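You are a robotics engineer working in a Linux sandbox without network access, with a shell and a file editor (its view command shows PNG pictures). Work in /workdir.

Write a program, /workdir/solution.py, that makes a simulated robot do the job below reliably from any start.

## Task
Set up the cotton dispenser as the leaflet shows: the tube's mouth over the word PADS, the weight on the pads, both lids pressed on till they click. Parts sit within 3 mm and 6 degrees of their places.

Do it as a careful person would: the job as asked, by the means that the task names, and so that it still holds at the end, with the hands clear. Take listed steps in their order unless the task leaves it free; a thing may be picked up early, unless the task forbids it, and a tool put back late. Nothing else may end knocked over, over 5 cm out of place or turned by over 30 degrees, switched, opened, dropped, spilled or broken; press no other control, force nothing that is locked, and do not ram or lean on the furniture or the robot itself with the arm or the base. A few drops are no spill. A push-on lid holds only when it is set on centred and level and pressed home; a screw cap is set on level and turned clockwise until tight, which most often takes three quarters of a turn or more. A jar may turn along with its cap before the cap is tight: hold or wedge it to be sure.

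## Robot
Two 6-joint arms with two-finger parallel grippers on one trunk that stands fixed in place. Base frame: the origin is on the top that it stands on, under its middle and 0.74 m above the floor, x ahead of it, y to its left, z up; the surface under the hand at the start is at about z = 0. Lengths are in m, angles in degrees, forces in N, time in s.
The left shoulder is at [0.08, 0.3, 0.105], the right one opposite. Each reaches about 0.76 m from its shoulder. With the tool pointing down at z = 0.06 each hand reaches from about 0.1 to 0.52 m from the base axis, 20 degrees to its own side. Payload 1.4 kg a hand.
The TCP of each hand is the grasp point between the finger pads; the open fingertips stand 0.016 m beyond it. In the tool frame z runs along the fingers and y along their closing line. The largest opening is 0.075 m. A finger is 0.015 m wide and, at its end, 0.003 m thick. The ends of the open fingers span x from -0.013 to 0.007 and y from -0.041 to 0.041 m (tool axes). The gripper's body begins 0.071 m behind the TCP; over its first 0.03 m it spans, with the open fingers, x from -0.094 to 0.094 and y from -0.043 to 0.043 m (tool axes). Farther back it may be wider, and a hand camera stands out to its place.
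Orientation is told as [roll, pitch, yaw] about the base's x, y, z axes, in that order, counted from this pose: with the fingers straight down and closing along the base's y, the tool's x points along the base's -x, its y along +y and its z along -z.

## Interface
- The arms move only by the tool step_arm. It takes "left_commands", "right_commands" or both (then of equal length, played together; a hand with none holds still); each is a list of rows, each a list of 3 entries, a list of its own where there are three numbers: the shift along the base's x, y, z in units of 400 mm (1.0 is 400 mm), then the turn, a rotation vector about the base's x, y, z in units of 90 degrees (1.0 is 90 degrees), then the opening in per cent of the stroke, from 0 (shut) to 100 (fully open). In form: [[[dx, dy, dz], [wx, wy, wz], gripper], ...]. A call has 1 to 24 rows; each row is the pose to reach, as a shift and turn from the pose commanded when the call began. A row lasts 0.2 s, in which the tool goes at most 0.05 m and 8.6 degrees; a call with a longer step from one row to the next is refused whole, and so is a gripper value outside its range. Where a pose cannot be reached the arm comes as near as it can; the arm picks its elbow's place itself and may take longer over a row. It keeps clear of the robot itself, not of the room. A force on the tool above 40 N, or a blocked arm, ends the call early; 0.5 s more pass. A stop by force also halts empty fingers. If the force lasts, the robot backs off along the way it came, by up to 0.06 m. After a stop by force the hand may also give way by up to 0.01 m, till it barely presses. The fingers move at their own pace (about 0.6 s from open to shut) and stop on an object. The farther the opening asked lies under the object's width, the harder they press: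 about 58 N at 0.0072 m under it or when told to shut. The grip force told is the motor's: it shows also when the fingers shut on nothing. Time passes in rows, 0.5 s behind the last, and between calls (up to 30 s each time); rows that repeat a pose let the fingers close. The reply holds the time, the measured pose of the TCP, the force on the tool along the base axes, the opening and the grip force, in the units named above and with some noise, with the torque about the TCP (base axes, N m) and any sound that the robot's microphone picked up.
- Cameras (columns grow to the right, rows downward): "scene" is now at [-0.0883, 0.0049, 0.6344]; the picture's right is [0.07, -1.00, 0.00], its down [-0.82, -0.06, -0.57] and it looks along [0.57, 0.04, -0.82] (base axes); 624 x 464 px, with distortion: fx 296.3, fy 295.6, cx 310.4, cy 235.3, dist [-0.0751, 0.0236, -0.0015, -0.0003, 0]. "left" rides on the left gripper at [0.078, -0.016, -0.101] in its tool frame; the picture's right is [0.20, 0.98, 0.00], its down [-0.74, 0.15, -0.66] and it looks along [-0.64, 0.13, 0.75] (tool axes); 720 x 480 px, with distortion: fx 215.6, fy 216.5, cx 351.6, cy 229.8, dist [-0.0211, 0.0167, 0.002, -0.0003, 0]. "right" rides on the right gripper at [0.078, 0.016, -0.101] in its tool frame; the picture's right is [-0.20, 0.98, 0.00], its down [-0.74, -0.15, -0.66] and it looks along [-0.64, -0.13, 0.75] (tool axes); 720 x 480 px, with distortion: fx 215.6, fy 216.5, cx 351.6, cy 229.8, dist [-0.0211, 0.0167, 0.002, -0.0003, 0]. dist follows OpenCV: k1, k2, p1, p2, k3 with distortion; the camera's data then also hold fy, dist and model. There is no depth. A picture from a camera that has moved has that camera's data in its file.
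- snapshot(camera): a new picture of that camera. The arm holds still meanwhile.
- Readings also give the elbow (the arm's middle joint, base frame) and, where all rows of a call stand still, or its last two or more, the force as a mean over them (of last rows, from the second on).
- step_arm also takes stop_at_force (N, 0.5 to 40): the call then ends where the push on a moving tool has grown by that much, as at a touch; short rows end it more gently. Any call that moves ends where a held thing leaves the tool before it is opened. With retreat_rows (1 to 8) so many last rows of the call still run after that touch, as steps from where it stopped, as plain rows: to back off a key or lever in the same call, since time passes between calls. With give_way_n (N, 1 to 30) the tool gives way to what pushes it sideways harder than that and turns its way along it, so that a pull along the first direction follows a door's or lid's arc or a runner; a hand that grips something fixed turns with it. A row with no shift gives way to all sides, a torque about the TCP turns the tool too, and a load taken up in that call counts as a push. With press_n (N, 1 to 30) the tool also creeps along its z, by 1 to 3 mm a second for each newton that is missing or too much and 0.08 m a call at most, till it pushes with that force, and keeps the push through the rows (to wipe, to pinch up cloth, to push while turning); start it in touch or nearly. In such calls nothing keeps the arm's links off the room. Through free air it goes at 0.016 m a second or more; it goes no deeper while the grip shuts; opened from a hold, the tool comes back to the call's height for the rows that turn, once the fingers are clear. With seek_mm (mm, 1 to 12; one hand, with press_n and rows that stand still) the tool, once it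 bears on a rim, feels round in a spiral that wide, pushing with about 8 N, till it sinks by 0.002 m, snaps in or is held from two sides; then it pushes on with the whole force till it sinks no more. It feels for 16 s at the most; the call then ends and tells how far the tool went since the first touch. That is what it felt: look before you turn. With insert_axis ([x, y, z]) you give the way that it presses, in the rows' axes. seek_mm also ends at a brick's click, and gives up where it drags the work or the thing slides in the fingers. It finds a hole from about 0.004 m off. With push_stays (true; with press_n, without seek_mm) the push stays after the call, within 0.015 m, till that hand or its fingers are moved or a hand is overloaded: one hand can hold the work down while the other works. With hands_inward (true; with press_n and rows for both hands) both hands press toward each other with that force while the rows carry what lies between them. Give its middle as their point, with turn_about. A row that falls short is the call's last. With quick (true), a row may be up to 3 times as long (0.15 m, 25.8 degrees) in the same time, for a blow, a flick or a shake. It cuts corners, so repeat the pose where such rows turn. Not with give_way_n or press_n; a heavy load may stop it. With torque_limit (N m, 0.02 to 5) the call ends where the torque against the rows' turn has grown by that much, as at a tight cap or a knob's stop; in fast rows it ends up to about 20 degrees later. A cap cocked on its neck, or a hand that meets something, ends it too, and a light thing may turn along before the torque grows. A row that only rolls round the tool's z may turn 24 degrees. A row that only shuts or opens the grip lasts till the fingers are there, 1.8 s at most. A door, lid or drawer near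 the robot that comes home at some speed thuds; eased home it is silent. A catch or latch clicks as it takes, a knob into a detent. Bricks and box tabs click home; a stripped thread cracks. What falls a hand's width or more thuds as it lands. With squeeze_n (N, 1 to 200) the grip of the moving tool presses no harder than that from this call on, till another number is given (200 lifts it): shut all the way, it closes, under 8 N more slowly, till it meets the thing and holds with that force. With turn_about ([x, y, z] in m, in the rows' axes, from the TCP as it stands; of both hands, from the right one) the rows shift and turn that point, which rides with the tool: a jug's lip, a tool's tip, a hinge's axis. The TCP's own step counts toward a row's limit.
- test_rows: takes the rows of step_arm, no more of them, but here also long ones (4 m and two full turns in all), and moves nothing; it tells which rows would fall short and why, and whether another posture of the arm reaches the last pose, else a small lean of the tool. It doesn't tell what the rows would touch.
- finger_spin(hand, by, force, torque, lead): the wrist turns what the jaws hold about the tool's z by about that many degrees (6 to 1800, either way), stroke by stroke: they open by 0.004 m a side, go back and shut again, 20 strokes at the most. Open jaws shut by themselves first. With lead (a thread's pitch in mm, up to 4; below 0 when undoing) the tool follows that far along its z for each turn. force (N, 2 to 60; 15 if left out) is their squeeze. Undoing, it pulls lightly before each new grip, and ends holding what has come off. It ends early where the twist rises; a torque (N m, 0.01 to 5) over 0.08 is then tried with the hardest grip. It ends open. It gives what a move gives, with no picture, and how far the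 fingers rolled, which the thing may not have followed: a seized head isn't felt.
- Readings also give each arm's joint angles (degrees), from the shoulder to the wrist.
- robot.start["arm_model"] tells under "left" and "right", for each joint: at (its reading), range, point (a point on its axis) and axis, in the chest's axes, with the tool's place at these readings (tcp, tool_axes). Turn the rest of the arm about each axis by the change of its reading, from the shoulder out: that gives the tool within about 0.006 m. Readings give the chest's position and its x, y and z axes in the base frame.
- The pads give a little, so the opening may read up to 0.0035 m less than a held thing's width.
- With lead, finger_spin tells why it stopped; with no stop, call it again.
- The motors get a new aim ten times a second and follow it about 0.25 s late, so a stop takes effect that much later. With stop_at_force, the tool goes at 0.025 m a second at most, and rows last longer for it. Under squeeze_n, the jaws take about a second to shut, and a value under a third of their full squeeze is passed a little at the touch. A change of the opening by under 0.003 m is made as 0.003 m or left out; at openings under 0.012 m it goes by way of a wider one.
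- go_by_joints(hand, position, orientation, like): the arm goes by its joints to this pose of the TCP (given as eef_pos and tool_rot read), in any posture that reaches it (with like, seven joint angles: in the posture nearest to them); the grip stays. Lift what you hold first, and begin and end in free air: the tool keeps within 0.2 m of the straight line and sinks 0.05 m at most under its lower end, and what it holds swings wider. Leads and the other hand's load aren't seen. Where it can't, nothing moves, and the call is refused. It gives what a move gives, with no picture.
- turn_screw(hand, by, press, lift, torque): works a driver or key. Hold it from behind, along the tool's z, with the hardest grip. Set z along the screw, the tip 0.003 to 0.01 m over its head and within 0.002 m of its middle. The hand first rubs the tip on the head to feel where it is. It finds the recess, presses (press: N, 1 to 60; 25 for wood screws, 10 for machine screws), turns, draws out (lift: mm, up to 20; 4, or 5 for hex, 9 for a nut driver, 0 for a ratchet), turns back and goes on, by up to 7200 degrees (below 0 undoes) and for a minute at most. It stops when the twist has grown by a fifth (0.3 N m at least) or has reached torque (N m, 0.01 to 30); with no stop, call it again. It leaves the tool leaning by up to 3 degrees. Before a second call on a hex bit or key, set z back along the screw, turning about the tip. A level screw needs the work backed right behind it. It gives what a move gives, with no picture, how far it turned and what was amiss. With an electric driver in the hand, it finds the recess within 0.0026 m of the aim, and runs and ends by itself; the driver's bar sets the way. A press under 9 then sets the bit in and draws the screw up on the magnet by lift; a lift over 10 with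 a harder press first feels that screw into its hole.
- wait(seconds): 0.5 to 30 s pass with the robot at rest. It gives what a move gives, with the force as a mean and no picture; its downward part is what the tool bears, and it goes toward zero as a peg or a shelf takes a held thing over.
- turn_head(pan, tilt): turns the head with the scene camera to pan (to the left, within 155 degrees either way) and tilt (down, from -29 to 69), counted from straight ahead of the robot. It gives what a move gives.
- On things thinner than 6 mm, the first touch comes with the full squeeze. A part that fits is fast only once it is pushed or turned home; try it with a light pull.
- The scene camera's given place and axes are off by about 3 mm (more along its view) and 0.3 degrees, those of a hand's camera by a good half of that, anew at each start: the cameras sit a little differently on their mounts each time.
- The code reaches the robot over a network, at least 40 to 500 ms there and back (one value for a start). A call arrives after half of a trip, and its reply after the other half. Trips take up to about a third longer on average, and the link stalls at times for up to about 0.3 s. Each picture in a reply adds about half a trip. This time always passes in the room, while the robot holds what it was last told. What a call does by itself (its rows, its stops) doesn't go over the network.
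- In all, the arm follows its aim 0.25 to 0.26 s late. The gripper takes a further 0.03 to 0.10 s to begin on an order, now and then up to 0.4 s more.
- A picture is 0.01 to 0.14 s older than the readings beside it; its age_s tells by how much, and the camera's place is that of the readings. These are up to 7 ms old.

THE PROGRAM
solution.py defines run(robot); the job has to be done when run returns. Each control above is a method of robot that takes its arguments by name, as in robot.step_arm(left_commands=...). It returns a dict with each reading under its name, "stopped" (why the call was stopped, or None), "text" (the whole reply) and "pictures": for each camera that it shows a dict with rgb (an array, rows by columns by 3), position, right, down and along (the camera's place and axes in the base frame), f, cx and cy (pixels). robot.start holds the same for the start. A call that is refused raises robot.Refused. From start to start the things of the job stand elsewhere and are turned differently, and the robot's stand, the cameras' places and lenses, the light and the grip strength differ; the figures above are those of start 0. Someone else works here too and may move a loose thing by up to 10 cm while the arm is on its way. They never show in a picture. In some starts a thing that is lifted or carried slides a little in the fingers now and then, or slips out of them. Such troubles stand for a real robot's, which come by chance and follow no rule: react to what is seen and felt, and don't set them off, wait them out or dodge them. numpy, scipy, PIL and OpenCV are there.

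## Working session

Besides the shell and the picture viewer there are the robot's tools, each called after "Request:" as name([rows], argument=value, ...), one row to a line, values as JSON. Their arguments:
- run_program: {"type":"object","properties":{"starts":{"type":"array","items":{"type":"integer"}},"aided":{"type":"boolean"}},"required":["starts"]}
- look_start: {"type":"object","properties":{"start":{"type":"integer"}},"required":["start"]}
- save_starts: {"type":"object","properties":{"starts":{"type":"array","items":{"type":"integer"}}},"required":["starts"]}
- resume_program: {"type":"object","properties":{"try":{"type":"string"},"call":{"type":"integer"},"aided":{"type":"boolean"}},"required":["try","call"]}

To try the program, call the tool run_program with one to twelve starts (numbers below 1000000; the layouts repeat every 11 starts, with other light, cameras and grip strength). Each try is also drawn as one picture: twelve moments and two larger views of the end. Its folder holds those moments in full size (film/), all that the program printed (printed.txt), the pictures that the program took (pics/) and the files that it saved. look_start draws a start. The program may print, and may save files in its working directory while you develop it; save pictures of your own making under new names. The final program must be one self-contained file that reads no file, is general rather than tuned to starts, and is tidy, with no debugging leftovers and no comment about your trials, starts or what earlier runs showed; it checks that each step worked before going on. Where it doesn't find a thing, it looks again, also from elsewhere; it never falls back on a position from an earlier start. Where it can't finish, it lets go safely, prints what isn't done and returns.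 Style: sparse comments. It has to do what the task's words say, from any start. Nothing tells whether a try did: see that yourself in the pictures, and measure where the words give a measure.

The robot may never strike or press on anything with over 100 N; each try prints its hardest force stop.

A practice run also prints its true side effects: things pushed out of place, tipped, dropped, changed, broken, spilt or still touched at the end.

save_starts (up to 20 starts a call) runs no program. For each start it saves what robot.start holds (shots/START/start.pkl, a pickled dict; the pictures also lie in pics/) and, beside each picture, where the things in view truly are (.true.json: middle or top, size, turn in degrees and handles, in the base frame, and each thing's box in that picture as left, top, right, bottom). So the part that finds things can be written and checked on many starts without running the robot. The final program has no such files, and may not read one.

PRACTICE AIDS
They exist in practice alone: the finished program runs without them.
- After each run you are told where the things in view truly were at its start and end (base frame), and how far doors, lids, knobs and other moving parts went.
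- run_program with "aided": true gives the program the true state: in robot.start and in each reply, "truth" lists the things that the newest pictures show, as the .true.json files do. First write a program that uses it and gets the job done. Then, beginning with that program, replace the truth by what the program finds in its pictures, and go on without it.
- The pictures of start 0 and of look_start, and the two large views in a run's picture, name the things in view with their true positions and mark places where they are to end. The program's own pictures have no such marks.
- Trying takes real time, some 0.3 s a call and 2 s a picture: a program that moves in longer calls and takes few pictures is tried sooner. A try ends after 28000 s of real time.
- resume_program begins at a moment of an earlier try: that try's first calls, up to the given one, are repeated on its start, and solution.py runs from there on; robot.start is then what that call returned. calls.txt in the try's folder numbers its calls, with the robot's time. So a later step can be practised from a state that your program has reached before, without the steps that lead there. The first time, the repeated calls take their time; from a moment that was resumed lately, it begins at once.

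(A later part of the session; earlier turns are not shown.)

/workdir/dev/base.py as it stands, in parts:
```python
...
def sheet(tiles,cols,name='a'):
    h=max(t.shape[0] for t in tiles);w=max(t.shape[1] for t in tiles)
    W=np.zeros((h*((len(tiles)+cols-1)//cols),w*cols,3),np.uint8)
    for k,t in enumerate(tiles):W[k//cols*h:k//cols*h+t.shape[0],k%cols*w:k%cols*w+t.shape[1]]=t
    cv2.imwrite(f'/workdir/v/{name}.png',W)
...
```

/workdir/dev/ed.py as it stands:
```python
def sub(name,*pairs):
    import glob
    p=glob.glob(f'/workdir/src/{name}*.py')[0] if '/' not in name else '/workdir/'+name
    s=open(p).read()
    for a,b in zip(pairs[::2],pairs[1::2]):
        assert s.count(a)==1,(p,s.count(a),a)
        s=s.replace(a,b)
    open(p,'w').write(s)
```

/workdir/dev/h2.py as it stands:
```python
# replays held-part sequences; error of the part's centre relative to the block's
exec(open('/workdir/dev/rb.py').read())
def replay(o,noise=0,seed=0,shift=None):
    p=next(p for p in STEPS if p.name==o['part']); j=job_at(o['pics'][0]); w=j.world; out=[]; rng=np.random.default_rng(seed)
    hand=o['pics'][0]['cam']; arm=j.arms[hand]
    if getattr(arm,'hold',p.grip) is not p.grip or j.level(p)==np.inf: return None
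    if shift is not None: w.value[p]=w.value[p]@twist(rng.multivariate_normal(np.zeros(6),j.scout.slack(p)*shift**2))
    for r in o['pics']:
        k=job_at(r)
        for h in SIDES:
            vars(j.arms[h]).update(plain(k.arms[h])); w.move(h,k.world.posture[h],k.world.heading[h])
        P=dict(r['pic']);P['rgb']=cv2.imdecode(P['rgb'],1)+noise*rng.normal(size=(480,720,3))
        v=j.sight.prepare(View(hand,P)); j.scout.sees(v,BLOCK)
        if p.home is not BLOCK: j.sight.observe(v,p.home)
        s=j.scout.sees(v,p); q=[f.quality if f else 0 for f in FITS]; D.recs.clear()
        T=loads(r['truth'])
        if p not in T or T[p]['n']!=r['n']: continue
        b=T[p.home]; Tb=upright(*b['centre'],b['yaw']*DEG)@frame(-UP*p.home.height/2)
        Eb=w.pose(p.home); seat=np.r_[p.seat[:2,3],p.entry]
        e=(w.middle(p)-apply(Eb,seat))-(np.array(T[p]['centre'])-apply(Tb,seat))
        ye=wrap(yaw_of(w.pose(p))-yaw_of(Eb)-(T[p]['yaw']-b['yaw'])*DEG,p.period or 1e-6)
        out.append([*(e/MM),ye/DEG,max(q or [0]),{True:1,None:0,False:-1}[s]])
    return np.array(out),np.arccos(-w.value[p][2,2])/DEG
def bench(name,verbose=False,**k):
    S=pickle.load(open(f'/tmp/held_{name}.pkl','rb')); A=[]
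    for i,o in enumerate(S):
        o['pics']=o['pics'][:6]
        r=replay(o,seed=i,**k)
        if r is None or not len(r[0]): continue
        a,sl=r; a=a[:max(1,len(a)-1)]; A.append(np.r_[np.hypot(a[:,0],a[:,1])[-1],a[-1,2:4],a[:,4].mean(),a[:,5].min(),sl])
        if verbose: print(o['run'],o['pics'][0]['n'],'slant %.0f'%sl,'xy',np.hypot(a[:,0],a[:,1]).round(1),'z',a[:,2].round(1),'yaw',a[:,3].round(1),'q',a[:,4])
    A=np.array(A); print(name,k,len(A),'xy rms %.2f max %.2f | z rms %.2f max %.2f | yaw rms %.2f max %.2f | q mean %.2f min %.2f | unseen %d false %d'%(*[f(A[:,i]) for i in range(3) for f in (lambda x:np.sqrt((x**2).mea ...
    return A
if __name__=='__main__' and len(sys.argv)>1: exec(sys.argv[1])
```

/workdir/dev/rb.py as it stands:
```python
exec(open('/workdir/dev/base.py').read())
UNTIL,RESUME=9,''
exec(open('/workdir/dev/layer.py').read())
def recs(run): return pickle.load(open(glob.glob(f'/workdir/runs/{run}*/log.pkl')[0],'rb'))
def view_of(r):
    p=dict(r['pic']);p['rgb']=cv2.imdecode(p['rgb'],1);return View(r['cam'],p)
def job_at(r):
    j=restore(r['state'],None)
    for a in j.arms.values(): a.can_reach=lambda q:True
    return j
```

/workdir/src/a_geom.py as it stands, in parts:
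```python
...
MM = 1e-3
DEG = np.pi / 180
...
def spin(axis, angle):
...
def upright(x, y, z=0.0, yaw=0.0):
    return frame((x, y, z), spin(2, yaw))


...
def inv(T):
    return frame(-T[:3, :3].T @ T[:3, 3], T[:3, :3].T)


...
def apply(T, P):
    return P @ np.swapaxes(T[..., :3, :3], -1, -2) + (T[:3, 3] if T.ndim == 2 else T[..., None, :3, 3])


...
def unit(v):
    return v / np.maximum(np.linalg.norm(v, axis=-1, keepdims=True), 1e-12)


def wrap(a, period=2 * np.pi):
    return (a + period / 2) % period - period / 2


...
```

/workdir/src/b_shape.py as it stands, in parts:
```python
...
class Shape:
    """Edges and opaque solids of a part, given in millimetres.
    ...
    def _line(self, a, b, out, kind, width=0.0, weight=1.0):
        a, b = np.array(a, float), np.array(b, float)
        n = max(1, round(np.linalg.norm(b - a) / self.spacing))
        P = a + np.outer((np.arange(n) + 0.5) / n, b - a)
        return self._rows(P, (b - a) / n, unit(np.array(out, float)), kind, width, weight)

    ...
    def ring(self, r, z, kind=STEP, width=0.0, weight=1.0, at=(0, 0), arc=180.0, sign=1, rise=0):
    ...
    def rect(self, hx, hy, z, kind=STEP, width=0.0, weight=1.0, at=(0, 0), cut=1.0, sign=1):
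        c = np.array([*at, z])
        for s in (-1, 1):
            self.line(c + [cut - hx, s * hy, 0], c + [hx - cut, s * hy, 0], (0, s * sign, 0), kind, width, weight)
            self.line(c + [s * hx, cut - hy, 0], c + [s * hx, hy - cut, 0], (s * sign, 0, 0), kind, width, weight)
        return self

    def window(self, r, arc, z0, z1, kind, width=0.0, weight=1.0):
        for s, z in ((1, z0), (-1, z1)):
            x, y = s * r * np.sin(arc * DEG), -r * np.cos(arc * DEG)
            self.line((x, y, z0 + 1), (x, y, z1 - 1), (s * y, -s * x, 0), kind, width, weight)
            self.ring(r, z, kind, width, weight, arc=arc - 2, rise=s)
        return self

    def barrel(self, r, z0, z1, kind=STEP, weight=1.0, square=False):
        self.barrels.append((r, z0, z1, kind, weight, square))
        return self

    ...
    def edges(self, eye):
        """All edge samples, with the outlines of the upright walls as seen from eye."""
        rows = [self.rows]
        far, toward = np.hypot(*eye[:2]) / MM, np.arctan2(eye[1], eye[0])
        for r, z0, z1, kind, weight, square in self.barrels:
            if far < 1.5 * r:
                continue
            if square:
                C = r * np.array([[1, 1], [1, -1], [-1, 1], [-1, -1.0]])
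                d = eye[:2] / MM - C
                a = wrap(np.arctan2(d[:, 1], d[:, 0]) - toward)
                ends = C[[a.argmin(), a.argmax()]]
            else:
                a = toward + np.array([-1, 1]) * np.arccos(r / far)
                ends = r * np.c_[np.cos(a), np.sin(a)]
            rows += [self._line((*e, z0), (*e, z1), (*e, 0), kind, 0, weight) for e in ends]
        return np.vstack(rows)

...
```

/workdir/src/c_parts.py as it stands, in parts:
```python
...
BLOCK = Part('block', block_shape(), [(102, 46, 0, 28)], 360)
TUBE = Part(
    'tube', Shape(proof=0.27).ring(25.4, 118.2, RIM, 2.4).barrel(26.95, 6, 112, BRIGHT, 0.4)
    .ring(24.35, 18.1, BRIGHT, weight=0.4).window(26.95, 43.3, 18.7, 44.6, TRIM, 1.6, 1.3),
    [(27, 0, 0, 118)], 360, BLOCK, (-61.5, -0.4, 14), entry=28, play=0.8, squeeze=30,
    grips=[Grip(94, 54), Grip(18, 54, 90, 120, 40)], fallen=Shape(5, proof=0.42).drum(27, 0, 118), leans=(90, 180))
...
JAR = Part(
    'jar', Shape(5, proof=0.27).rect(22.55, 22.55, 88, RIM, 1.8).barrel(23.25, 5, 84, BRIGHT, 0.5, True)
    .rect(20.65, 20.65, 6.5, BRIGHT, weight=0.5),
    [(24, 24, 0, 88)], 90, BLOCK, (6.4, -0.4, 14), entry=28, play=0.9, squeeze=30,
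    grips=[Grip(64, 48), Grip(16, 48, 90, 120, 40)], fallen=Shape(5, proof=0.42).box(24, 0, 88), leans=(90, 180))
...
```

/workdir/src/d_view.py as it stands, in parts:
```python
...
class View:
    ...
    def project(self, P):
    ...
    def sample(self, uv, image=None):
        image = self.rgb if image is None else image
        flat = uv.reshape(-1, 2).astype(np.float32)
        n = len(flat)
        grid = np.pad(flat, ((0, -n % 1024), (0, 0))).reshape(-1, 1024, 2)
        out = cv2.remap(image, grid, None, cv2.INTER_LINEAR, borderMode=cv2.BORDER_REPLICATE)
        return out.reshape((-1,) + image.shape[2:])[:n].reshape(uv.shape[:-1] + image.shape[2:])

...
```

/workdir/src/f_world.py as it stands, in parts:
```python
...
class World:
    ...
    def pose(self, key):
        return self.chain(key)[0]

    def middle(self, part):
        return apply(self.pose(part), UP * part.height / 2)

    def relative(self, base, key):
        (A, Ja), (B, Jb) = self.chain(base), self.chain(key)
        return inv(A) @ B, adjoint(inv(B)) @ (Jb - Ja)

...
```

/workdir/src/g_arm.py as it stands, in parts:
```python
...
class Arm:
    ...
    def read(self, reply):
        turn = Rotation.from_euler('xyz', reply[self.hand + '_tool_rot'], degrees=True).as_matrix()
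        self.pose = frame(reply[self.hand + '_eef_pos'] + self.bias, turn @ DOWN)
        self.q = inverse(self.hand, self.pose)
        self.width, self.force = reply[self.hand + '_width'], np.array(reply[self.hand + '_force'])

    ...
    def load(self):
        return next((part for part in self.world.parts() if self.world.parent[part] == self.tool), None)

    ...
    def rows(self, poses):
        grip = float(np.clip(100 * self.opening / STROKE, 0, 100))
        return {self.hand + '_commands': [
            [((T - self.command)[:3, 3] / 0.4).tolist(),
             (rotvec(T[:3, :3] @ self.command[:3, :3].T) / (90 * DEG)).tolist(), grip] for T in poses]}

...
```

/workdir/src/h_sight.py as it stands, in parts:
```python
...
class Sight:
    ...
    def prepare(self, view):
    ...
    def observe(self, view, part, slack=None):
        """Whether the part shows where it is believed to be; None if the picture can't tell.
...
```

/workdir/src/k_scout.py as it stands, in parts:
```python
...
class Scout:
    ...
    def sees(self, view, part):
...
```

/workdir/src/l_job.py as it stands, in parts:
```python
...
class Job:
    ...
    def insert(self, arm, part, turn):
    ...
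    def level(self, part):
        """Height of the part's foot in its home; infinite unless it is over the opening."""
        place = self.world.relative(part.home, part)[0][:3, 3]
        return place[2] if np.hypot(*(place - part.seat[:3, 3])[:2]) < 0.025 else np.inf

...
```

View /workdir/v/a.png

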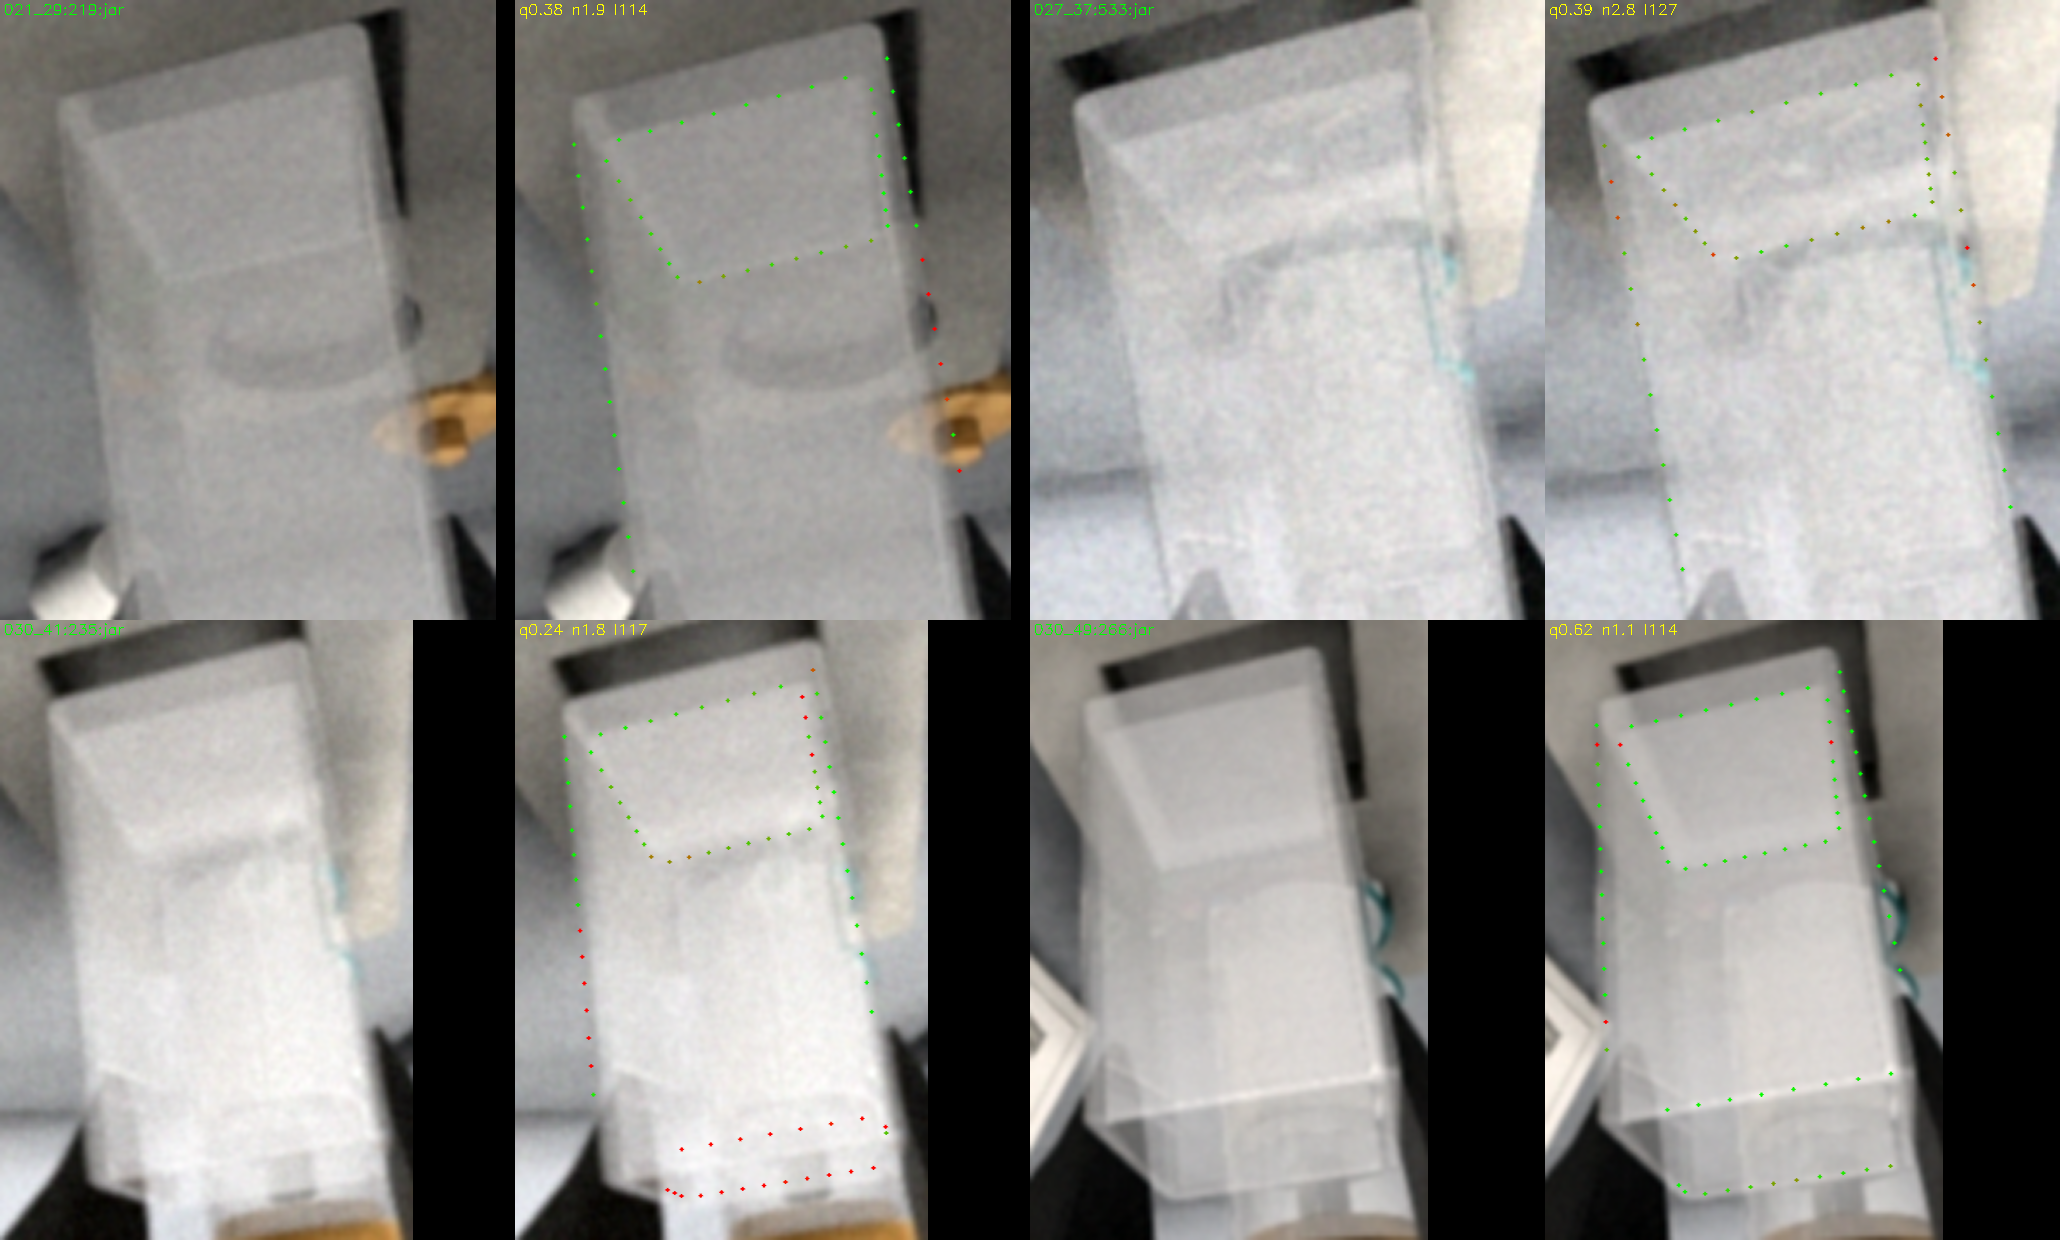

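```bash
cd /workdir && cp -r src /tmp/src_030 && cp -r src dev/src_030 && python - <<'EOF'
import sys; sys.path.insert(0,'dev')
from ed import sub
sub('b_', """# and the edge of a top face, which is brighter than the wall under it.
BRIGHT, BAMBOO, PINK, TEAL, RIM, TRIM, STEP, TOP = range(8)""", """# the edge of a top face, which is brighter than the wall under it; the near foot of a clear wall.
BRIGHT, BAMBOO, PINK, TEAL, RIM, TRIM, STEP, TOP, FOOT = range(9)""")
sub('d_', """        seen &= (np.linalg.norm(across, axis=1) > 0.2) & ((E[:, 9] != RIM) | (unit(ray)[:, 2] < -0.1))
""", """        seen &= (np.linalg.norm(across, axis=1) > 0.2) & ((E[:, 9] != RIM) | (ray[:, 2] < -GRAZE))
        seen &= (E[:, 9] != FOOT) | ((ray * E[:, 6:9]).sum(1) < 0)
""", """        ray = E[:, :3] - eye
        across = np.cross(unit(ray), unit(E[:, 3:6]))""", """        ray = unit(E[:, :3] - eye)
        across = np.cross(ray, unit(E[:, 3:6]))""", "Fit = namedtuple", "GRAZE = 0.1\nFit = namedtuple")
EOF
cat > dev/h3.py <<'EOF'
import sys
cmd=sys.argv[1]; sys.argv=sys.argv[:1]
exec(open('/workdir/dev/h2.py').read())
cv2.setNumThreads(1)
def jar(r=23.25,rf=23.5,zf=0.3,wf=1.0,wb=0.5,wfl=0.5,fl=20.65,zfl=6.5,z0=5,wr=1):
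    s=Shape(5,BRIGHT,0.27).rect(22.55, 22.55, 88, RIM, 1.8,wr).barrel(r, z0, 84, BRIGHT, wb, True)
    if wfl: s.rect(fl, fl, zfl, BRIGHT, weight=wfl)
    if wf: s.rect(rf,rf,zf,FOOT,weight=wf)
    JAR.shape=s
def tube(r=26.95,rf=26.95,zf=0.3,wf=1.0,wb=0.4,wfl=.4,z0=6):
    s=Shape(4,BRIGHT,0.27).ring(25.4, 118.2, RIM, 2.4).barrel(r, z0, 112, BRIGHT, wb).ring(24.35, 18.1, BRIGHT, weight=wfl).window(26.95, 43.3, 18.7, 44.6, TRIM, 1.6, 1.3)
    if wf: s.ring(rf,zf,FOOT,weight=wf)
    TUBE.shape=s
exec(cmd)
EOF
export OMP_NUM_THREADS=1 OPENBLAS_NUM_THREADS=1
(python dev/h3.py "
for k in (dict(),dict(r=23.7,rf=23.7),dict(r=24,rf=24,zf=0)): print(k); jar(**k); bench('jar')" > /tmp/a.txt &
python dev/h3.py "
for k in (dict(wfl=0),dict(r=23.7,rf=23.7,wfl=0),dict(r=24,rf=24,zf=0,wfl=0)): print(k); jar(**k); bench('jar')" > /tmp/b.txt; wait); cat /tmp/a.txt /tmp/b.txt
```

```text
{}
jar {} 47 xy rms 2.07 max 5.70 | z rms 1.20 max 3.99 | yaw rms 1.03 max 2.17 | q mean 0.49 min 0.00 | unseen 6 false 0
{'r': 23.7, 'rf': 23.7}
jar {} 47 xy rms 2.37 max 8.15 | z rms 3.11 max 19.33 | yaw rms 0.84 max 2.52 | q mean 0.47 min 0.00 | unseen 6 false 0
{'r': 24, 'rf': 24, 'zf': 0}
jar {} 47 xy rms 2.83 max 6.46 | z rms 3.06 max 18.89 | yaw rms 0.67 max 1.31 | q mean 0.45 min 0.00 | unseen 6 false 0
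{'wfl': 0}
jar {} 47 xy rms 2.03 max 6.03 | z rms 1.89 max 10.40 | yaw rms 0.80 max 1.76 | q mean 0.57 min 0.29 | unseen 4 false 0
{'r': 23.7, 'rf': 23.7, 'wfl': 0}
jar {} 47 xy rms 2.33 max 8.72 | z rms 3.60 max 19.17 | yaw rms 0.70 max 2.15 | q mean 0.57 min 0.29 | unseen 6 false 0
{'r': 24, 'rf': 24, 'zf': 0, 'wfl': 0}
jar {} 47 xy rms 2.78 max 6.88 | z rms 3.33 max 19.02 | yaw rms 0.63 max 2.21 | q mean 0.56 min 0.29 | unseen 4 false 0
```

```bash
cd /workdir && python - <<'EOF'
s=open('dev/h2.py').read()
s=s.replace("        out.append([*(e/MM)","        f=w.middle(p)-w.pose(hand)[:3,3]; e=spin(2,-np.arctan2(f[1],f[0]))@e\n        out.append([*(e/MM)")
s=s.replace("'xy',np.hypot(a[:,0],a[:,1]).round(1)","'far',a[:,0].round(1),'side',a[:,1].round(1)")
s=s.replace("a[:,5].min(),sl])","a[:,5].min(),sl,a[-1,:4]])").replace("    return A\n","    print('     median far,side,z,yaw',np.median(A[:,6:],0),'mad',1.48*np.median(np.abs(A[:,6:]-np.median(A[:,6:],0)),0))\n    return A\n")
open('dev/h2.py','w').write(s)
EOF
export OMP_NUM_THREADS=1 OPENBLAS_NUM_THREADS=1; python dev/h3.py "jar(); bench('jar',True)"
```

```text
018_start10 225 slant 20 far [-0.3  0.   0.7 -0.1] side [-0.  -0.2  0.2  0.5] z [-0.5 -0.3 -0.7 -1.1] yaw [-0.4 -0.8 -1.1 -1.1] q [0.64 0.61 0.6  0.63]
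018_start11 260 slant 29 far [1.5 1.1 1.9 2.1] side [0.1 0.8 0.4 0.7] z [-0.5 -0.8 -0.2 -0.7] yaw [-0.2 -0.7 -0.9 -0.9] q [0.5  0.58 0.57 0.48]
018_start12 198 slant 29 far [0.6 0.9 1.1 0.6] side [ 0.5 -0.1  1.1  0.9] z [-0.1 -0.9 -1.2 -1.4] yaw [-1.1 -1.2 -1.9 -1.3] q [0.57 0.55 0.49 0.55]
018_start13 180 slant 34 far [1.5 1.3 2.3 1.8 2.2] side [1.2 0.8 0.9 1.2 0.9] z [-0.9 -1.  -1.3 -1.  -0.6] yaw [-1.6 -1.7 -1.8 -1.3 -1.6] q [0.55 0.52 0.52 0.53 0.53]
018_start14 200 slant 45 far [1.9 2.2 3.6 1.8] side [-0.1 -0.2 -0.8 -0.2] z [-0.7 -0.9 -0.9 -0.9] yaw [1.1 0.9 0.8 0.6] q [0.53 0.56 0.57 0.52]
018_start15 203 slant 5 far [-1.  -0.9] side [1.2 0.6] z [0.9 0.6] yaw [0.4 0.6] q [0.6 0. ]
018_start15 233 slant 4 far [-0.9 -0.5] side [0.4 0.1] z [0.3 0.6] yaw [ 0.5 -0. ] q [0.63 0.  ]
018_start15 261 slant 3 far [-0.7 -0.2] side [0.8 1.5] z [0.1 0.4] yaw [-0.   0.8] q [0.63 0.  ]
018_start15 290 slant 3 far [-0.6 -0.7] side [0.6 0.4] z [0.5 0.8] yaw [0.2 0.2] q [0.63 0.  ]
018_start15 315 slant 3 far [0.2 0.5] side [ 0.6 -0.2] z [0.7 0.8] yaw [ 0.5 -0.1] q [0.61 0.  ]
018_start15 342 slant 4 far [-1.3 -0.5] side [0.5 0.7] z [0.7 0.8] yaw [0.4 1.1] q [0.7  0.71]
018_start4 157 slant 14 far [1.4] side [0.5] z [-0.6] yaw [-0.3] q [0.]
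018_start5 221 slant 24 far [1.3 1.5 1.2 1.5] side [-0.4 -0.6 -0.   0.3] z [-0.5 -0.5 -0.2 -1.3] yaw [ 0.3 -0.1  0.  -0. ] q [0.56 0.65 0.65 0.64]
018_start6 197 slant 24 far [0.4 0.1 0.5] side [0.2 0.9 0.5] z [-0.3 -0.1 -1. ] yaw [-1.  -0.9 -0.6] q [0.57 0.57 0.56]
018_start7 183 slant 39 far [0.3 1.2 1.3 0.6 0.9] side [0.5 0.1 0.4 0.9 0.4] z [-0.1 -0.2 -0.7 -0.5 -0.2] yaw [-1.6 -1.7 -1.6 -1.4 -2.1] q [0.45 0.38 0.42 0.39 0.39]
018_start7 367 slant 33 far [-0.6] side [-1.5] z [0.8] yaw [0.9] q [0.45]
018_start8 227 slant 32 far [0.4 0.8] side [0.4 0.1] z [-1.  -0.9] yaw [-1.1 -1.3] q [0.63 0.64]
018_start9 185 slant 35 far [1.2 2.4 2. ] side [0.1 0.3 0.8] z [-0.2 -0.3 -0.7] yaw [1.1 0.6 0.9] q [0.45 0.41 0.41]
020_start21 208 slant 24 far [0.1 1.  0.8] side [0.2 0.9 1.4] z [-0.6 -0.9 -0.9] yaw [-0.7 -0.8 -0.6] q [0.55 0.54 0.54]
020_start22 194 slant 29 far [1.1 0.9 1.4] side [0.6 0.1 0.4] z [-0.2 -0.3 -0.8] yaw [-0.8 -1.  -0.9] q [0.59 0.6  0.62]
021_start26 169 slant 53 far [1.8 4.2 4.9] side [0.3 0.2 0.3] z [-0.1 -2.6 -2.8] yaw [-0.2 -0.6 -1. ] q [0.43 0.5  0.5 ]
021_start27 381 slant 29 far [1.6 1.4 1.3] side [0.7 0.9 0.9] z [-0.6 -1.3 -1.2] yaw [-1.7 -1.2 -1. ] q [0.51 0.51 0.51]
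021_start28 170 slant 29 far [0.1 0.6 1.3] side [-0.4 -0.2  0. ] z [-0.4 -0.3 -0.7] yaw [0.6 0.3 0.5] q [0.41 0.47 0.44]
021_start29 219 slant 46 far [-0.4 -0.3 -0.4  0.5 -0.3] side [0.8 0.7 0.9 1.4 0.7] z [1.2 0.4 0.3 1.2 0.9] yaw [-0.1 -0.4 -0.3 -0.3 -0.4] q [0.5  0.5  0.48 0.52 0.45]
021_start30 228 slant 39 far [1.1 1.5 1.3] side [-0.7 -0.2 -0.6] z [-0.3 -0.7 -0.6] yaw [0.5 0.6 0.3] q [0.54 0.58 0.57]
027_start32 254 slant 24 far [ 0.1 -0.   0.9  0.4] side [-0.2  0.4  0.6  0.8] z [-0.4 -0.8 -1.1 -0.5] yaw [-0.3 -0.9 -1.  -0.8] q [0.67 0.69 0.68 0.69]
027_start33 238 slant 29 far [0.9 1.4 2.  1.4] side [-0.2 -0.4  0.1  0.6] z [-0.8 -0.7 -0.9 -0.5] yaw [-1.4 -1.1 -0.9 -0.8] q [0.66 0.64 0.66 0.66]
027_start34 196 slant 35 far [1.  0.8 1.1 1.3] side [1.1 0.9 0.4 0.4] z [-1.  -0.7 -1.2 -0.6] yaw [-2.1 -2.2 -1.9 -2. ] q [0.47 0.53 0.53 0.53]
027_start37 352 slant 55 far [-1.5 -0.9] side [1.3 0.8] z [1.9 1.2] yaw [1.1 1.7] q [0.42 0.38]
027_start37 533 slant 55 far [5.  6.3 6.7 6.2 5.7] side [0.  0.5 0.6 0.7 0.2] z [-2.9 -2.4 -2.6 -3.4 -3.1] yaw [-0.7 -0.7 -0.6 -0.6 -0.8] q [0.47 0.49 0.48 0.5  0.51]
027_start37 613 slant 53 far [1.7 1.4 1.7 2.6 3.2] side [0.7 0.6 1.  1.4 0.8] z [-0.4 -0.5 -0.4 -0.5 -0.6] yaw [-0.5 -0.3 -1.  -0.  -1. ] q [0.44 0.43 0.4  0.46 0.4 ]
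027_start37 661 slant 55 far [2.7 2.3 2.8 2.9] side [2.2 1.7 1.7 1.8] z [-1.  -1.  -0.9 -0.6] yaw [1.2 1.7 1.5 1.5] q [0.41 0.39 0.4  0.42]
027_start38 188 slant 30 far [1.3 0.7] side [0.6 0.8] z [-0.5 -0.7] yaw [-1.2 -1.6] q [0.47 0.53]
027_start39 257 slant 30 far [1.3 1.7 1.1 1.6 0.9] side [0.9 1.1 1.  0.9 0.3] z [-1.5 -0.6 -1.6 -1.6 -1. ] yaw [-0.8 -1.  -1.1 -1.1 -0.9] q [0.6  0.55 0.57 0.54 0.61]
030_start40 201 slant 44 far [1.5 2.3] side [-0.1  0.2] z [-0.3 -0.5] yaw [0.5 0.6] q [0.57 0.62]
030_start41 235 slant 39 far [1.7 2.  1.9 2. ] side [-0.3 -0.9 -0.9  0.1] z [-1.3 -1.4 -1.9 -1.9] yaw [0.5 0.4 0.3 0.9] q [0.29 0.33 0.33 0.32]
030_start42 208 slant 40 far [2.2 2.7 2.6 2.  1.9] side [ 0.5 -0.   0.3 -0.2 -0.3] z [-0.7 -0.4 -1.  -0.3 -0.6] yaw [0.4 0.9 0.2 0.6 0.3] q [0.39 0.42 0.43 0.39 0.42]
030_start42 303 slant 38 far [2.9 3.  4.6 4.6 4.2] side [ 0.3 -0.7 -0.4 -0.6 -0.5] z [-1.4 -1.8 -3.8 -4.  -4. ] yaw [0.3 0.5 1.3 1.3 0.7] q [0.4  0.42 0.4  0.44 0.44]
030_start42 387 slant 40 far [2.4 3.1] side [-0.3 -0.1] z [-0.7 -1.6] yaw [-0.   0.9] q [0.39 0.4 ]
030_start43 196 slant 24 far [0.1 0.7 0.5 1.1] side [1.3 1.1 1.3 1.3] z [-0.  -0.4 -0.5 -0.7] yaw [-0.9 -0.9 -0.9 -0.6] q [0.54 0.49 0.54 0.57]
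030_start44 184 slant 29 far [1.5 1.7 1.6] side [0.9 0.5 0.2] z [-0.3 -0.9 -0.3] yaw [-0.3 -0.8 -0.8] q [0.61 0.67 0.67]
030_start45 163 slant 34 far [0.2 1.  0.9 1.6] side [0.  1.  1.4 0.6] z [ 0.2 -0.6 -1.  -1.1] yaw [-1.7 -1.8 -2.  -2.2] q [0.53 0.54 0.54 0.51]
030_start46 256 slant 34 far [1.8 1.8 2.3 2.2 2.8] side [-0.3  0.3  0.4 -0.2 -0.5] z [-0.7 -0.7 -0.6 -1.2 -0.7] yaw [-0.1  0.2  0.2 -0.4  0.4] q [0.45 0.4  0.44 0.39 0.39]
030_start47 164 slant 44 far [1.6 1.2 1.2] side [-0.3 -0.7 -0.1] z [-0.5 -1.  -1.1] yaw [0.7 0.8 0.9] q [0.59 0.56 0.54]
030_start48 183 slant 54 far [2.4 2.4] side [-0.5 -0.1] z [-1.  -1.5] yaw [0.2 0.1] q [0.44 0.42]
030_start49 266 slant 28 far [1.1 1.1 1.4 2.1 1.1] side [ 0.4 -0.1  0.8  0.4  0.7] z [-1.1 -1.1 -0.9 -0.7 -0.9] yaw [-1.4 -1.1 -1.6 -1.1 -1.8] q [0.63 0.6  0.64 0.65 0.65]
030_start50 204 slant 29 far [1.3 1.9 0.7 0.9] side [0.1 0.5 0.6 0.7] z [-0.5 -1.2 -0.9 -0.7] yaw [-0.6 -1.4 -1.2 -1.1] q [0.59 0.54 0.57 0.59]
jar {} 47 xy rms 2.07 max 5.70 | z rms 1.20 max 3.99 | yaw rms 1.03 max 2.17 | q mean 0.49 min 0.00 | unseen 6 false 0
     median far,side,z,yaw [ 1.26  0.43 -0.66 -0.35] mad [1.11 0.48 0.52 1.07]
```

```bash
cd /workdir && cat > dev/h4.py <<'EOF'
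# rectified near face of the held jar
exec(open('/workdir/dev/rb.py').read())
S=pickle.load(open('/tmp/held_jar.pkl','rb'));tiles=[]
for a in sys.argv[1:]:
    run,n=a.split(':');o=next(o for o in S if o['run']==run.replace('_','_start') and o['pics'][0]['n']==int(n));r=o['pics'][0]
    j=job_at(r);v=j.sight.prepare(view_of(r));j.scout.sees(v,BLOCK);M=j.world.relative(v.name,JAR)[0];j.sight.observe(v,JAR);M=j.world.relative(v.name,JAR)[0]
    eye=inv(M)[:3,3];k=round(np.arctan2(eye[0],-eye[1])/(90*DEG));M=M@upright(0,0,0,k*90*DEG);print(a,inv(M)[:3,3]/MM)
    x,z=np.meshgrid(np.arange(-32,32,1/6),np.arange(95,-8,-1/6));P=np.stack([x,-24+0*x,z],-1)*MM
    c=v.sample(v.project(apply(M,P.reshape(-1,3))).reshape(*x.shape,2),cv2.imdecode(r['pic']['rgb'],1).astype(np.float32))[...,::-1]
    im=np.ascontiguousarray(np.clip((c-np.percentile(c,3))/(c.max()-np.percentile(c,3))*255,0,255).astype(np.uint8))
    for xx in (-24,-21,21,24):
        for zz in range(0,89,11): cv2.circle(im,(int((xx+32)*6),int((95-zz)*6)),1,(0,0,255),-1)
    cv2.putText(im,a,(3,14),0,.5,(0,255,0));tiles.append(im)
sheet(tiles,5)
EOF
python dev/h4.py 021_26:169 027_37:533 030_42:303 030_46:256 030_48:183 030_49:266 027_32:254 030_40:201 018_14:200 027_34:196
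```

```text
021_26:169 [ -16.46 -133.92   75.86]
027_37:533 [ -17.35 -137.36   75.18]
030_42:303 [ -16.48 -133.11  108.54]
030_46:256 [ -13.14 -125.74  121.63]
030_48:183 [ -15.14 -133.59   79.47]
030_49:266 [ -11.84 -122.95  132.52]
027_32:254 [ -18.61 -120.7   140.28]
030_40:201 [ -17.79 -134.31   97.58]
018_14:200 [ -11.22 -137.     97.85]
027_34:196 [ -12.09 -128.71  119.67]
```

View /workdir/v/a.png

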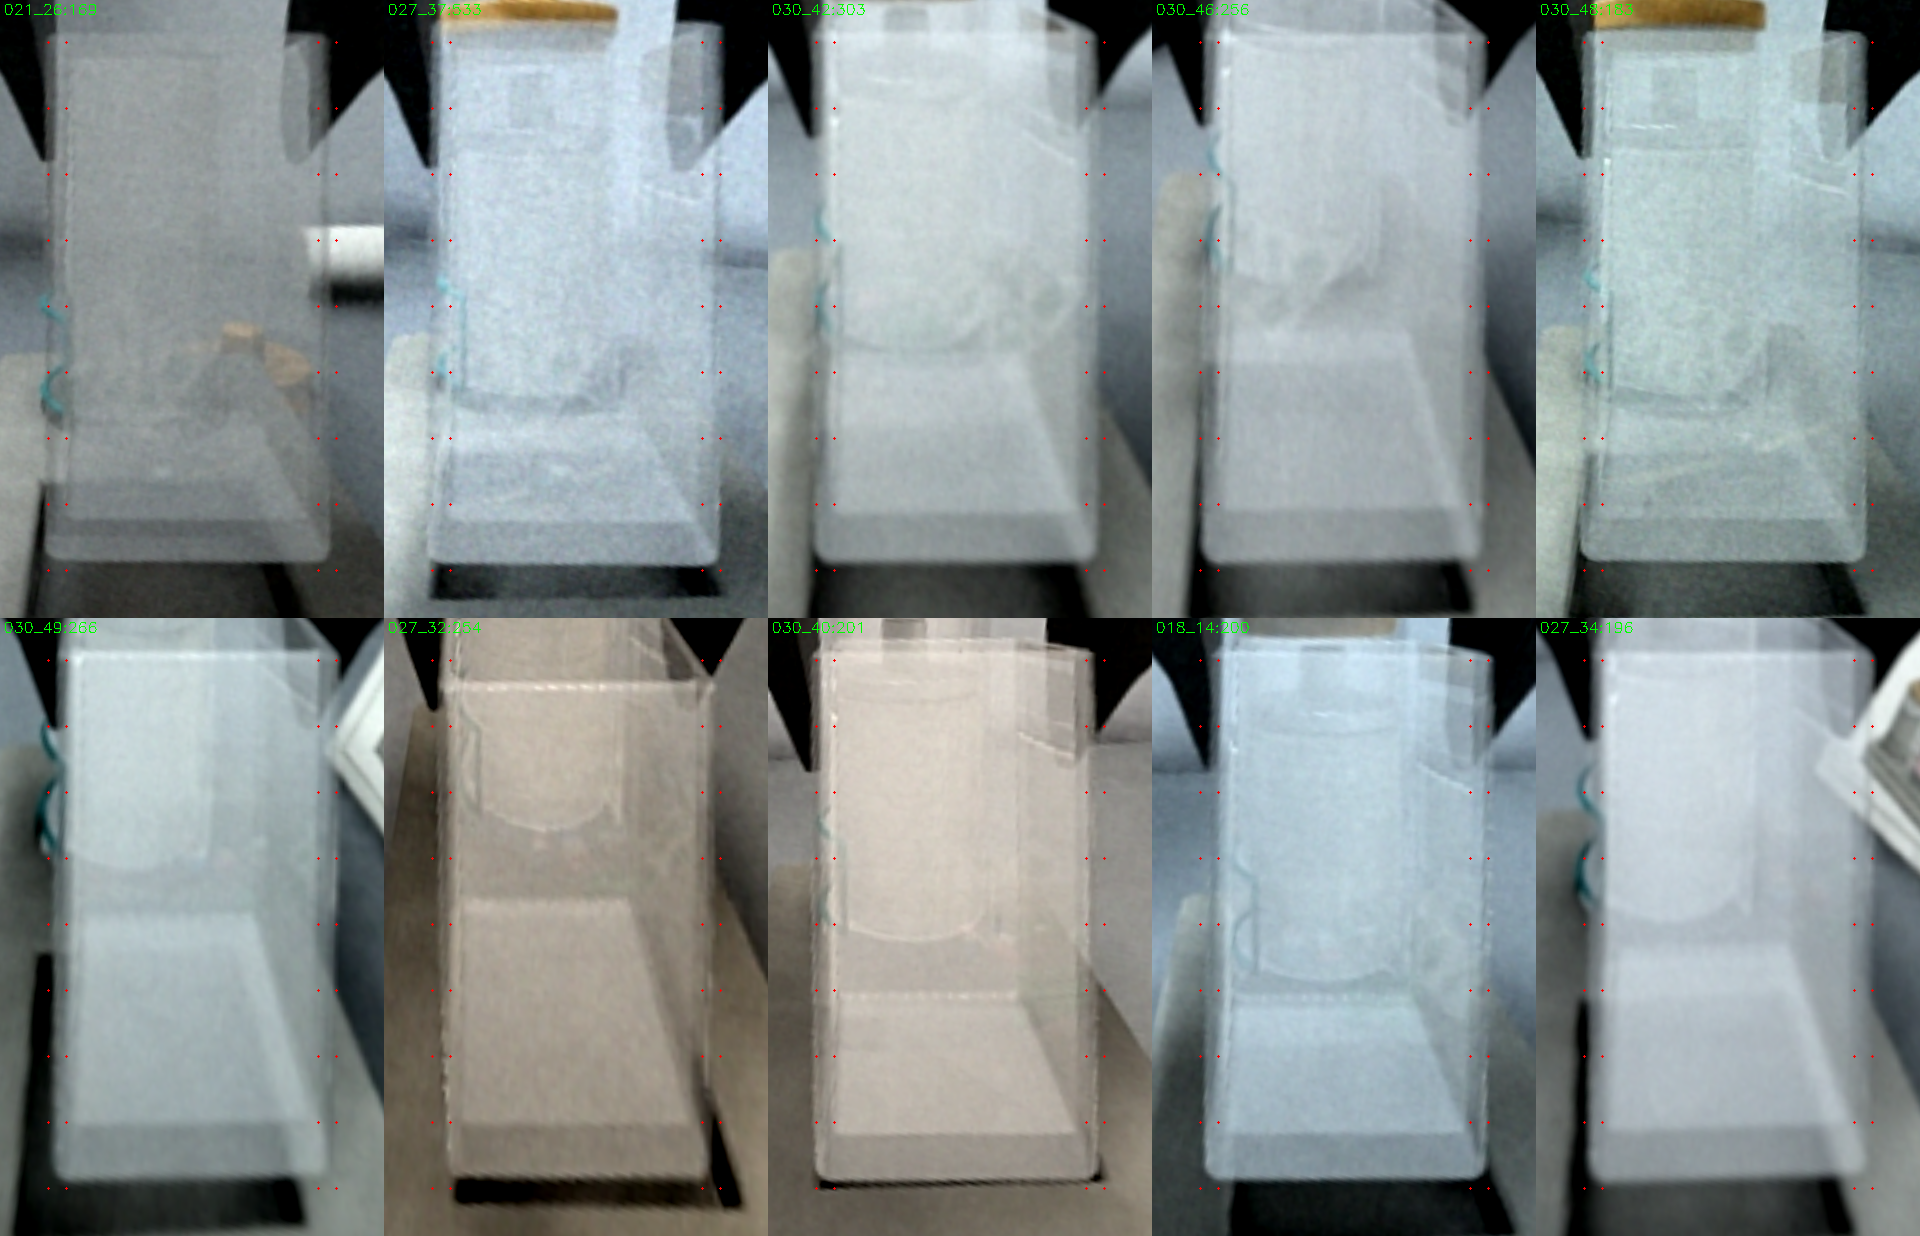

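```bash
cd /workdir && python - <<'EOF'
import sys; sys.path.insert(0,'dev')
from ed import sub
sub('b_', """    def barrel(self, r, z0, z1, kind=STEP, weight=1.0, square=False):
        self.barrels.append((r, z0, z1, kind, weight, square))
""", """    def barrel(self, r, z0, z1, kind=STEP, weight=1.0, core=0.0):
        \"\"\"An upright wall at the distance r round a square of half-width core.\"\"\"
        self.barrels.append((r, z0, z1, kind, weight, np.array(list(product((-core, core), repeat=2)))))
""", """        far, toward = np.hypot(*eye[:2]) / MM, np.arctan2(eye[1], eye[0])
        for r, z0, z1, kind, weight, square in self.barrels:
            if far < 1.5 * r:
                continue
            if square:
                C = r * np.array([[1, 1], [1, -1], [-1, 1], [-1, -1.0]])
                d = eye[:2] / MM - C
                a = wrap(np.arctan2(d[:, 1], d[:, 0]) - toward)
                ends = C[[a.argmin(), a.argmax()]]
            else:
                a = toward + np.array([-1, 1]) * np.arccos(r / far)
                ends = r * np.c_[np.cos(a), np.sin(a)]
            rows += [self._line((*e, z0), (*e, z1), (*e, 0), kind, 0, weight) for e in ends]
""", """        for r, z0, z1, kind, weight, corners in self.barrels:
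            x, y = (eye[:2] / MM - corners).T
            for s in (-1, 1) if np.hypot(x, y).min() > 1.5 * r else ():
                a = np.arctan2(y, x) + s * np.arccos(r / np.hypot(x, y))
                k = np.argmin(s * wrap(a - np.arctan2(eye[1], eye[0])))
                out = np.array([np.cos(a[k]), np.sin(a[k])])
                end = corners[k] + r * out
                rows.append(self._line((*end, z0), (*end, z1), (*out, 0), kind, 0, weight))
""")
sub('c_', ".barrel(23.25, 5, 84, BRIGHT, 0.5, True)", ".barrel(4, 5, 84, BRIGHT, 0.5, 20)")
s=open('dev/h3.py').read()
s=s.replace("def jar(r=23.25,rf=23.5,zf=0.3,","def jar(r=24,rho=4,rf=24,zf=1,cut=4,").replace(".barrel(r, z0, 84, BRIGHT, wb, True)",".barrel(rho, z0, 84, BRIGHT, wb, r-rho)").replace("s.rect(rf,rf,zf,FOOT,weight=wf)","s.rect(rf,rf,zf,FOOT,weight=wf,cut=cut)")
open('dev/h3.py','w').write(s)
s=open('dev/h2.py').read()
s=s.replace("        o['pics']=o['pics'][:6]\n","        o['pics']=o['pics'][:4]\n        if name=='jar' and o['run'] in ('018_start15','018_start4'): continue\n").replace("a=a[:max(1,len(a)-1)]; ","").replace("    for r in o['pics']:\n        k=job_at(r)\n","    for r in o['pics']:\n        k=job_at(r)\n        if not p.entry<k.level(p)<1: break\n")
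open('dev/h2.py','w').write(s)
EOF
cat > dev/two.sh <<'EOF'
#!/bin/bash
# two.sh part "dict(),dict()" "dict(),dict()" [bench args]
export OMP_NUM_THREADS=1 OPENBLAS_NUM_THREADS=1
for i in 2 3; do python dev/h3.py "
for k in (${!i},): print(k); GRAZE=k.pop('g',GRAZE); $1(**k); bench('$1',$4)" > /tmp/o$i.txt 2>&1 & done; wait; cat /tmp/o2.txt /tmp/o3.txt
EOF
chmod +x dev/two.sh; time dev/two.sh jar "dict(wf=0),dict(),dict(zf=1.5),dict(rho=3)" "dict(rho=5),dict(wb=1),dict(wfl=0,wb=1),dict(r=23.7,zf=1.3)"
```

```text
{'wf': 0}
jar {} 40 xy rms 1.99 max 6.85 | z rms 1.32 max 4.28 | yaw rms 1.24 max 4.36 | q mean 0.49 min 0.26 | unseen 1 false 0
     median far,side,z,yaw [ 0.99  0.33 -0.82 -0.54] mad [0.77 0.53 0.52 0.72]
{}
jar {} 40 xy rms 2.09 max 7.08 | z rms 1.39 max 4.38 | yaw rms 0.78 max 1.71 | q mean 0.52 min 0.31 | unseen 0 false 0
     median far,side,z,yaw [ 1.3   0.37 -0.88 -0.41] mad [0.54 0.54 0.44 0.65]
{'zf': 1.5}
jar {} 40 xy rms 1.61 max 5.50 | z rms 1.16 max 3.43 | yaw rms 0.73 max 1.52 | q mean 0.56 min 0.35 | unseen 0 false 0
     median far,side,z,yaw [ 0.89  0.28 -0.76 -0.29] mad [0.61 0.48 0.49 0.79]
{'rho': 3}
jar {} 40 xy rms 2.40 max 7.88 | z rms 1.60 max 4.92 | yaw rms 0.68 max 1.54 | q mean 0.53 min 0.33 | unseen 0 false 0
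     median far,side,z,yaw [ 1.33  0.37 -0.91 -0.35] mad [0.65 0.44 0.5  0.62]
{'rho': 5}
jar {} 40 xy rms 2.32 max 6.26 | z rms 1.53 max 3.83 | yaw rms 0.87 max 1.81 | q mean 0.53 min 0.33 | unseen 0 false 0
     median far,side,z,yaw [ 1.29  0.33 -0.88 -0.41] mad [0.71 0.51 0.46 0.65]
{'wb': 1}
jar {} 40 xy rms 2.90 max 8.14 | z rms 2.01 max 5.70 | yaw rms 0.88 max 1.87 | q mean 0.51 min 0.38 | unseen 0 false 0
     median far,side,z,yaw [ 1.38  0.26 -0.99 -0.41] mad [0.81 0.45 0.57 0.73]
{'wfl': 0, 'wb': 1}
jar {} 40 xy rms 2.66 max 7.63 | z rms 3.35 max 9.12 | yaw rms 0.97 max 2.50 | q mean 0.57 min 0.38 | unseen 0 false 0
     median far,side,z,yaw [ 1.26  0.35 -0.72 -0.49] mad [1.02 0.39 0.64 0.64]
{'r': 23.7, 'zf': 1.3}
jar {} 40 xy rms 1.93 max 5.30 | z rms 1.25 max 3.46 | yaw rms 0.93 max 2.05 | q mean 0.55 min 0.35 | unseen 0 false 0
     median far,side,z,yaw [ 1.1   0.29 -0.72 -0.42] mad [0.81 0.84 0.41 0.8 ]
real	1m38.039s
user	3m10.773s
sys	0m1.780s
```

```bash
cd /workdir && python - <<'EOF'
s=open('dev/h3.py').read()
s=s.replace("zf=1,cut=4,","zf=1.5,cut=4,wi=0,ri=21.3,")
s=s.replace("    if wfl: s.rect","    if wi: s.barrel(1.5, 8, 84, BRIGHT, wi, ri-1.5)\n    if wfl: s.rect")
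open('dev/h3.py','w').write(s)
EOF
time dev/two.sh jar "dict(zf=2),dict(wi=.5),dict(wi=.3,wb=.3),dict(wi=.3,wb=.3,wfl=1)" "dict(wb=.25),dict(wb=.25,wfl=1),dict(wb=.25,wfl=1,zf=2),dict(wi=.3,wb=.3,zf=2,ri=20.8)"
```

```text
{'zf': 2}
jar {} 40 xy rms 1.61 max 6.52 | z rms 1.44 max 6.30 | yaw rms 0.66 max 1.28 | q mean 0.51 min 0.31 | unseen 0 false 0
     median far,side,z,yaw [ 0.48  0.3  -0.59 -0.32] mad [0.7  0.45 0.48 0.57]
{'wi': 0.5}
jar {} 40 xy rms 1.46 max 4.71 | z rms 1.00 max 2.93 | yaw rms 0.73 max 1.95 | q mean 0.51 min 0.31 | unseen 0 false 0
     median far,side,z,yaw [ 0.81  0.43 -0.61 -0.46] mad [0.63 0.39 0.38 0.4 ]
{'wi': 0.3, 'wb': 0.3}
jar {} 40 xy rms 1.47 max 4.74 | z rms 1.05 max 2.95 | yaw rms 0.62 max 1.34 | q mean 0.54 min 0.31 | unseen 0 false 0
     median far,side,z,yaw [ 0.83  0.34 -0.66 -0.39] mad [0.62 0.37 0.43 0.35]
{'wi': 0.3, 'wb': 0.3, 'wfl': 1}
jar {} 40 xy rms 1.58 max 4.66 | z rms 1.05 max 2.87 | yaw rms 0.76 max 2.80 | q mean 0.54 min 0.28 | unseen 0 false 0
     median far,side,z,yaw [ 0.89  0.3  -0.69 -0.38] mad [0.62 0.43 0.44 0.46]
{'wb': 0.25}
jar {} 40 xy rms 1.54 max 3.86 | z rms 1.17 max 3.79 | yaw rms 0.66 max 1.35 | q mean 0.58 min 0.35 | unseen 0 false 0
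     median far,side,z,yaw [ 0.9   0.27 -0.74 -0.29] mad [0.62 0.49 0.43 0.68]
{'wb': 0.25, 'wfl': 1}
jar {} 40 xy rms 1.70 max 4.30 | z rms 1.27 max 4.12 | yaw rms 0.66 max 1.42 | q mean 0.57 min 0.29 | unseen 0 false 1
     median far,side,z,yaw [ 0.97  0.25 -0.75 -0.28] mad [0.66 0.58 0.48 0.66]
{'wb': 0.25, 'wfl': 1, 'zf': 2}
jar {} 40 xy rms 2.51 max 6.52 | z rms 1.93 max 6.32 | yaw rms 0.68 max 1.40 | q mean 0.53 min 0.28 | unseen 1 false 0
     median far,side,z,yaw [ 0.48  0.43 -0.52 -0.27] mad [0.78 0.66 0.58 0.63]
{'wi': 0.3, 'wb': 0.3, 'zf': 2, 'ri': 20.8}
jar {} 40 xy rms 1.76 max 6.15 | z rms 1.36 max 6.20 | yaw rms 0.72 max 2.07 | q mean 0.49 min 0.33 | unseen 0 false 0
     median far,side,z,yaw [ 0.03  0.35 -0.42 -0.4 ] mad [0.8  0.44 0.54 0.5 ]
real	1m46.566s
user	3m23.260s
sys	0m1.860s
```

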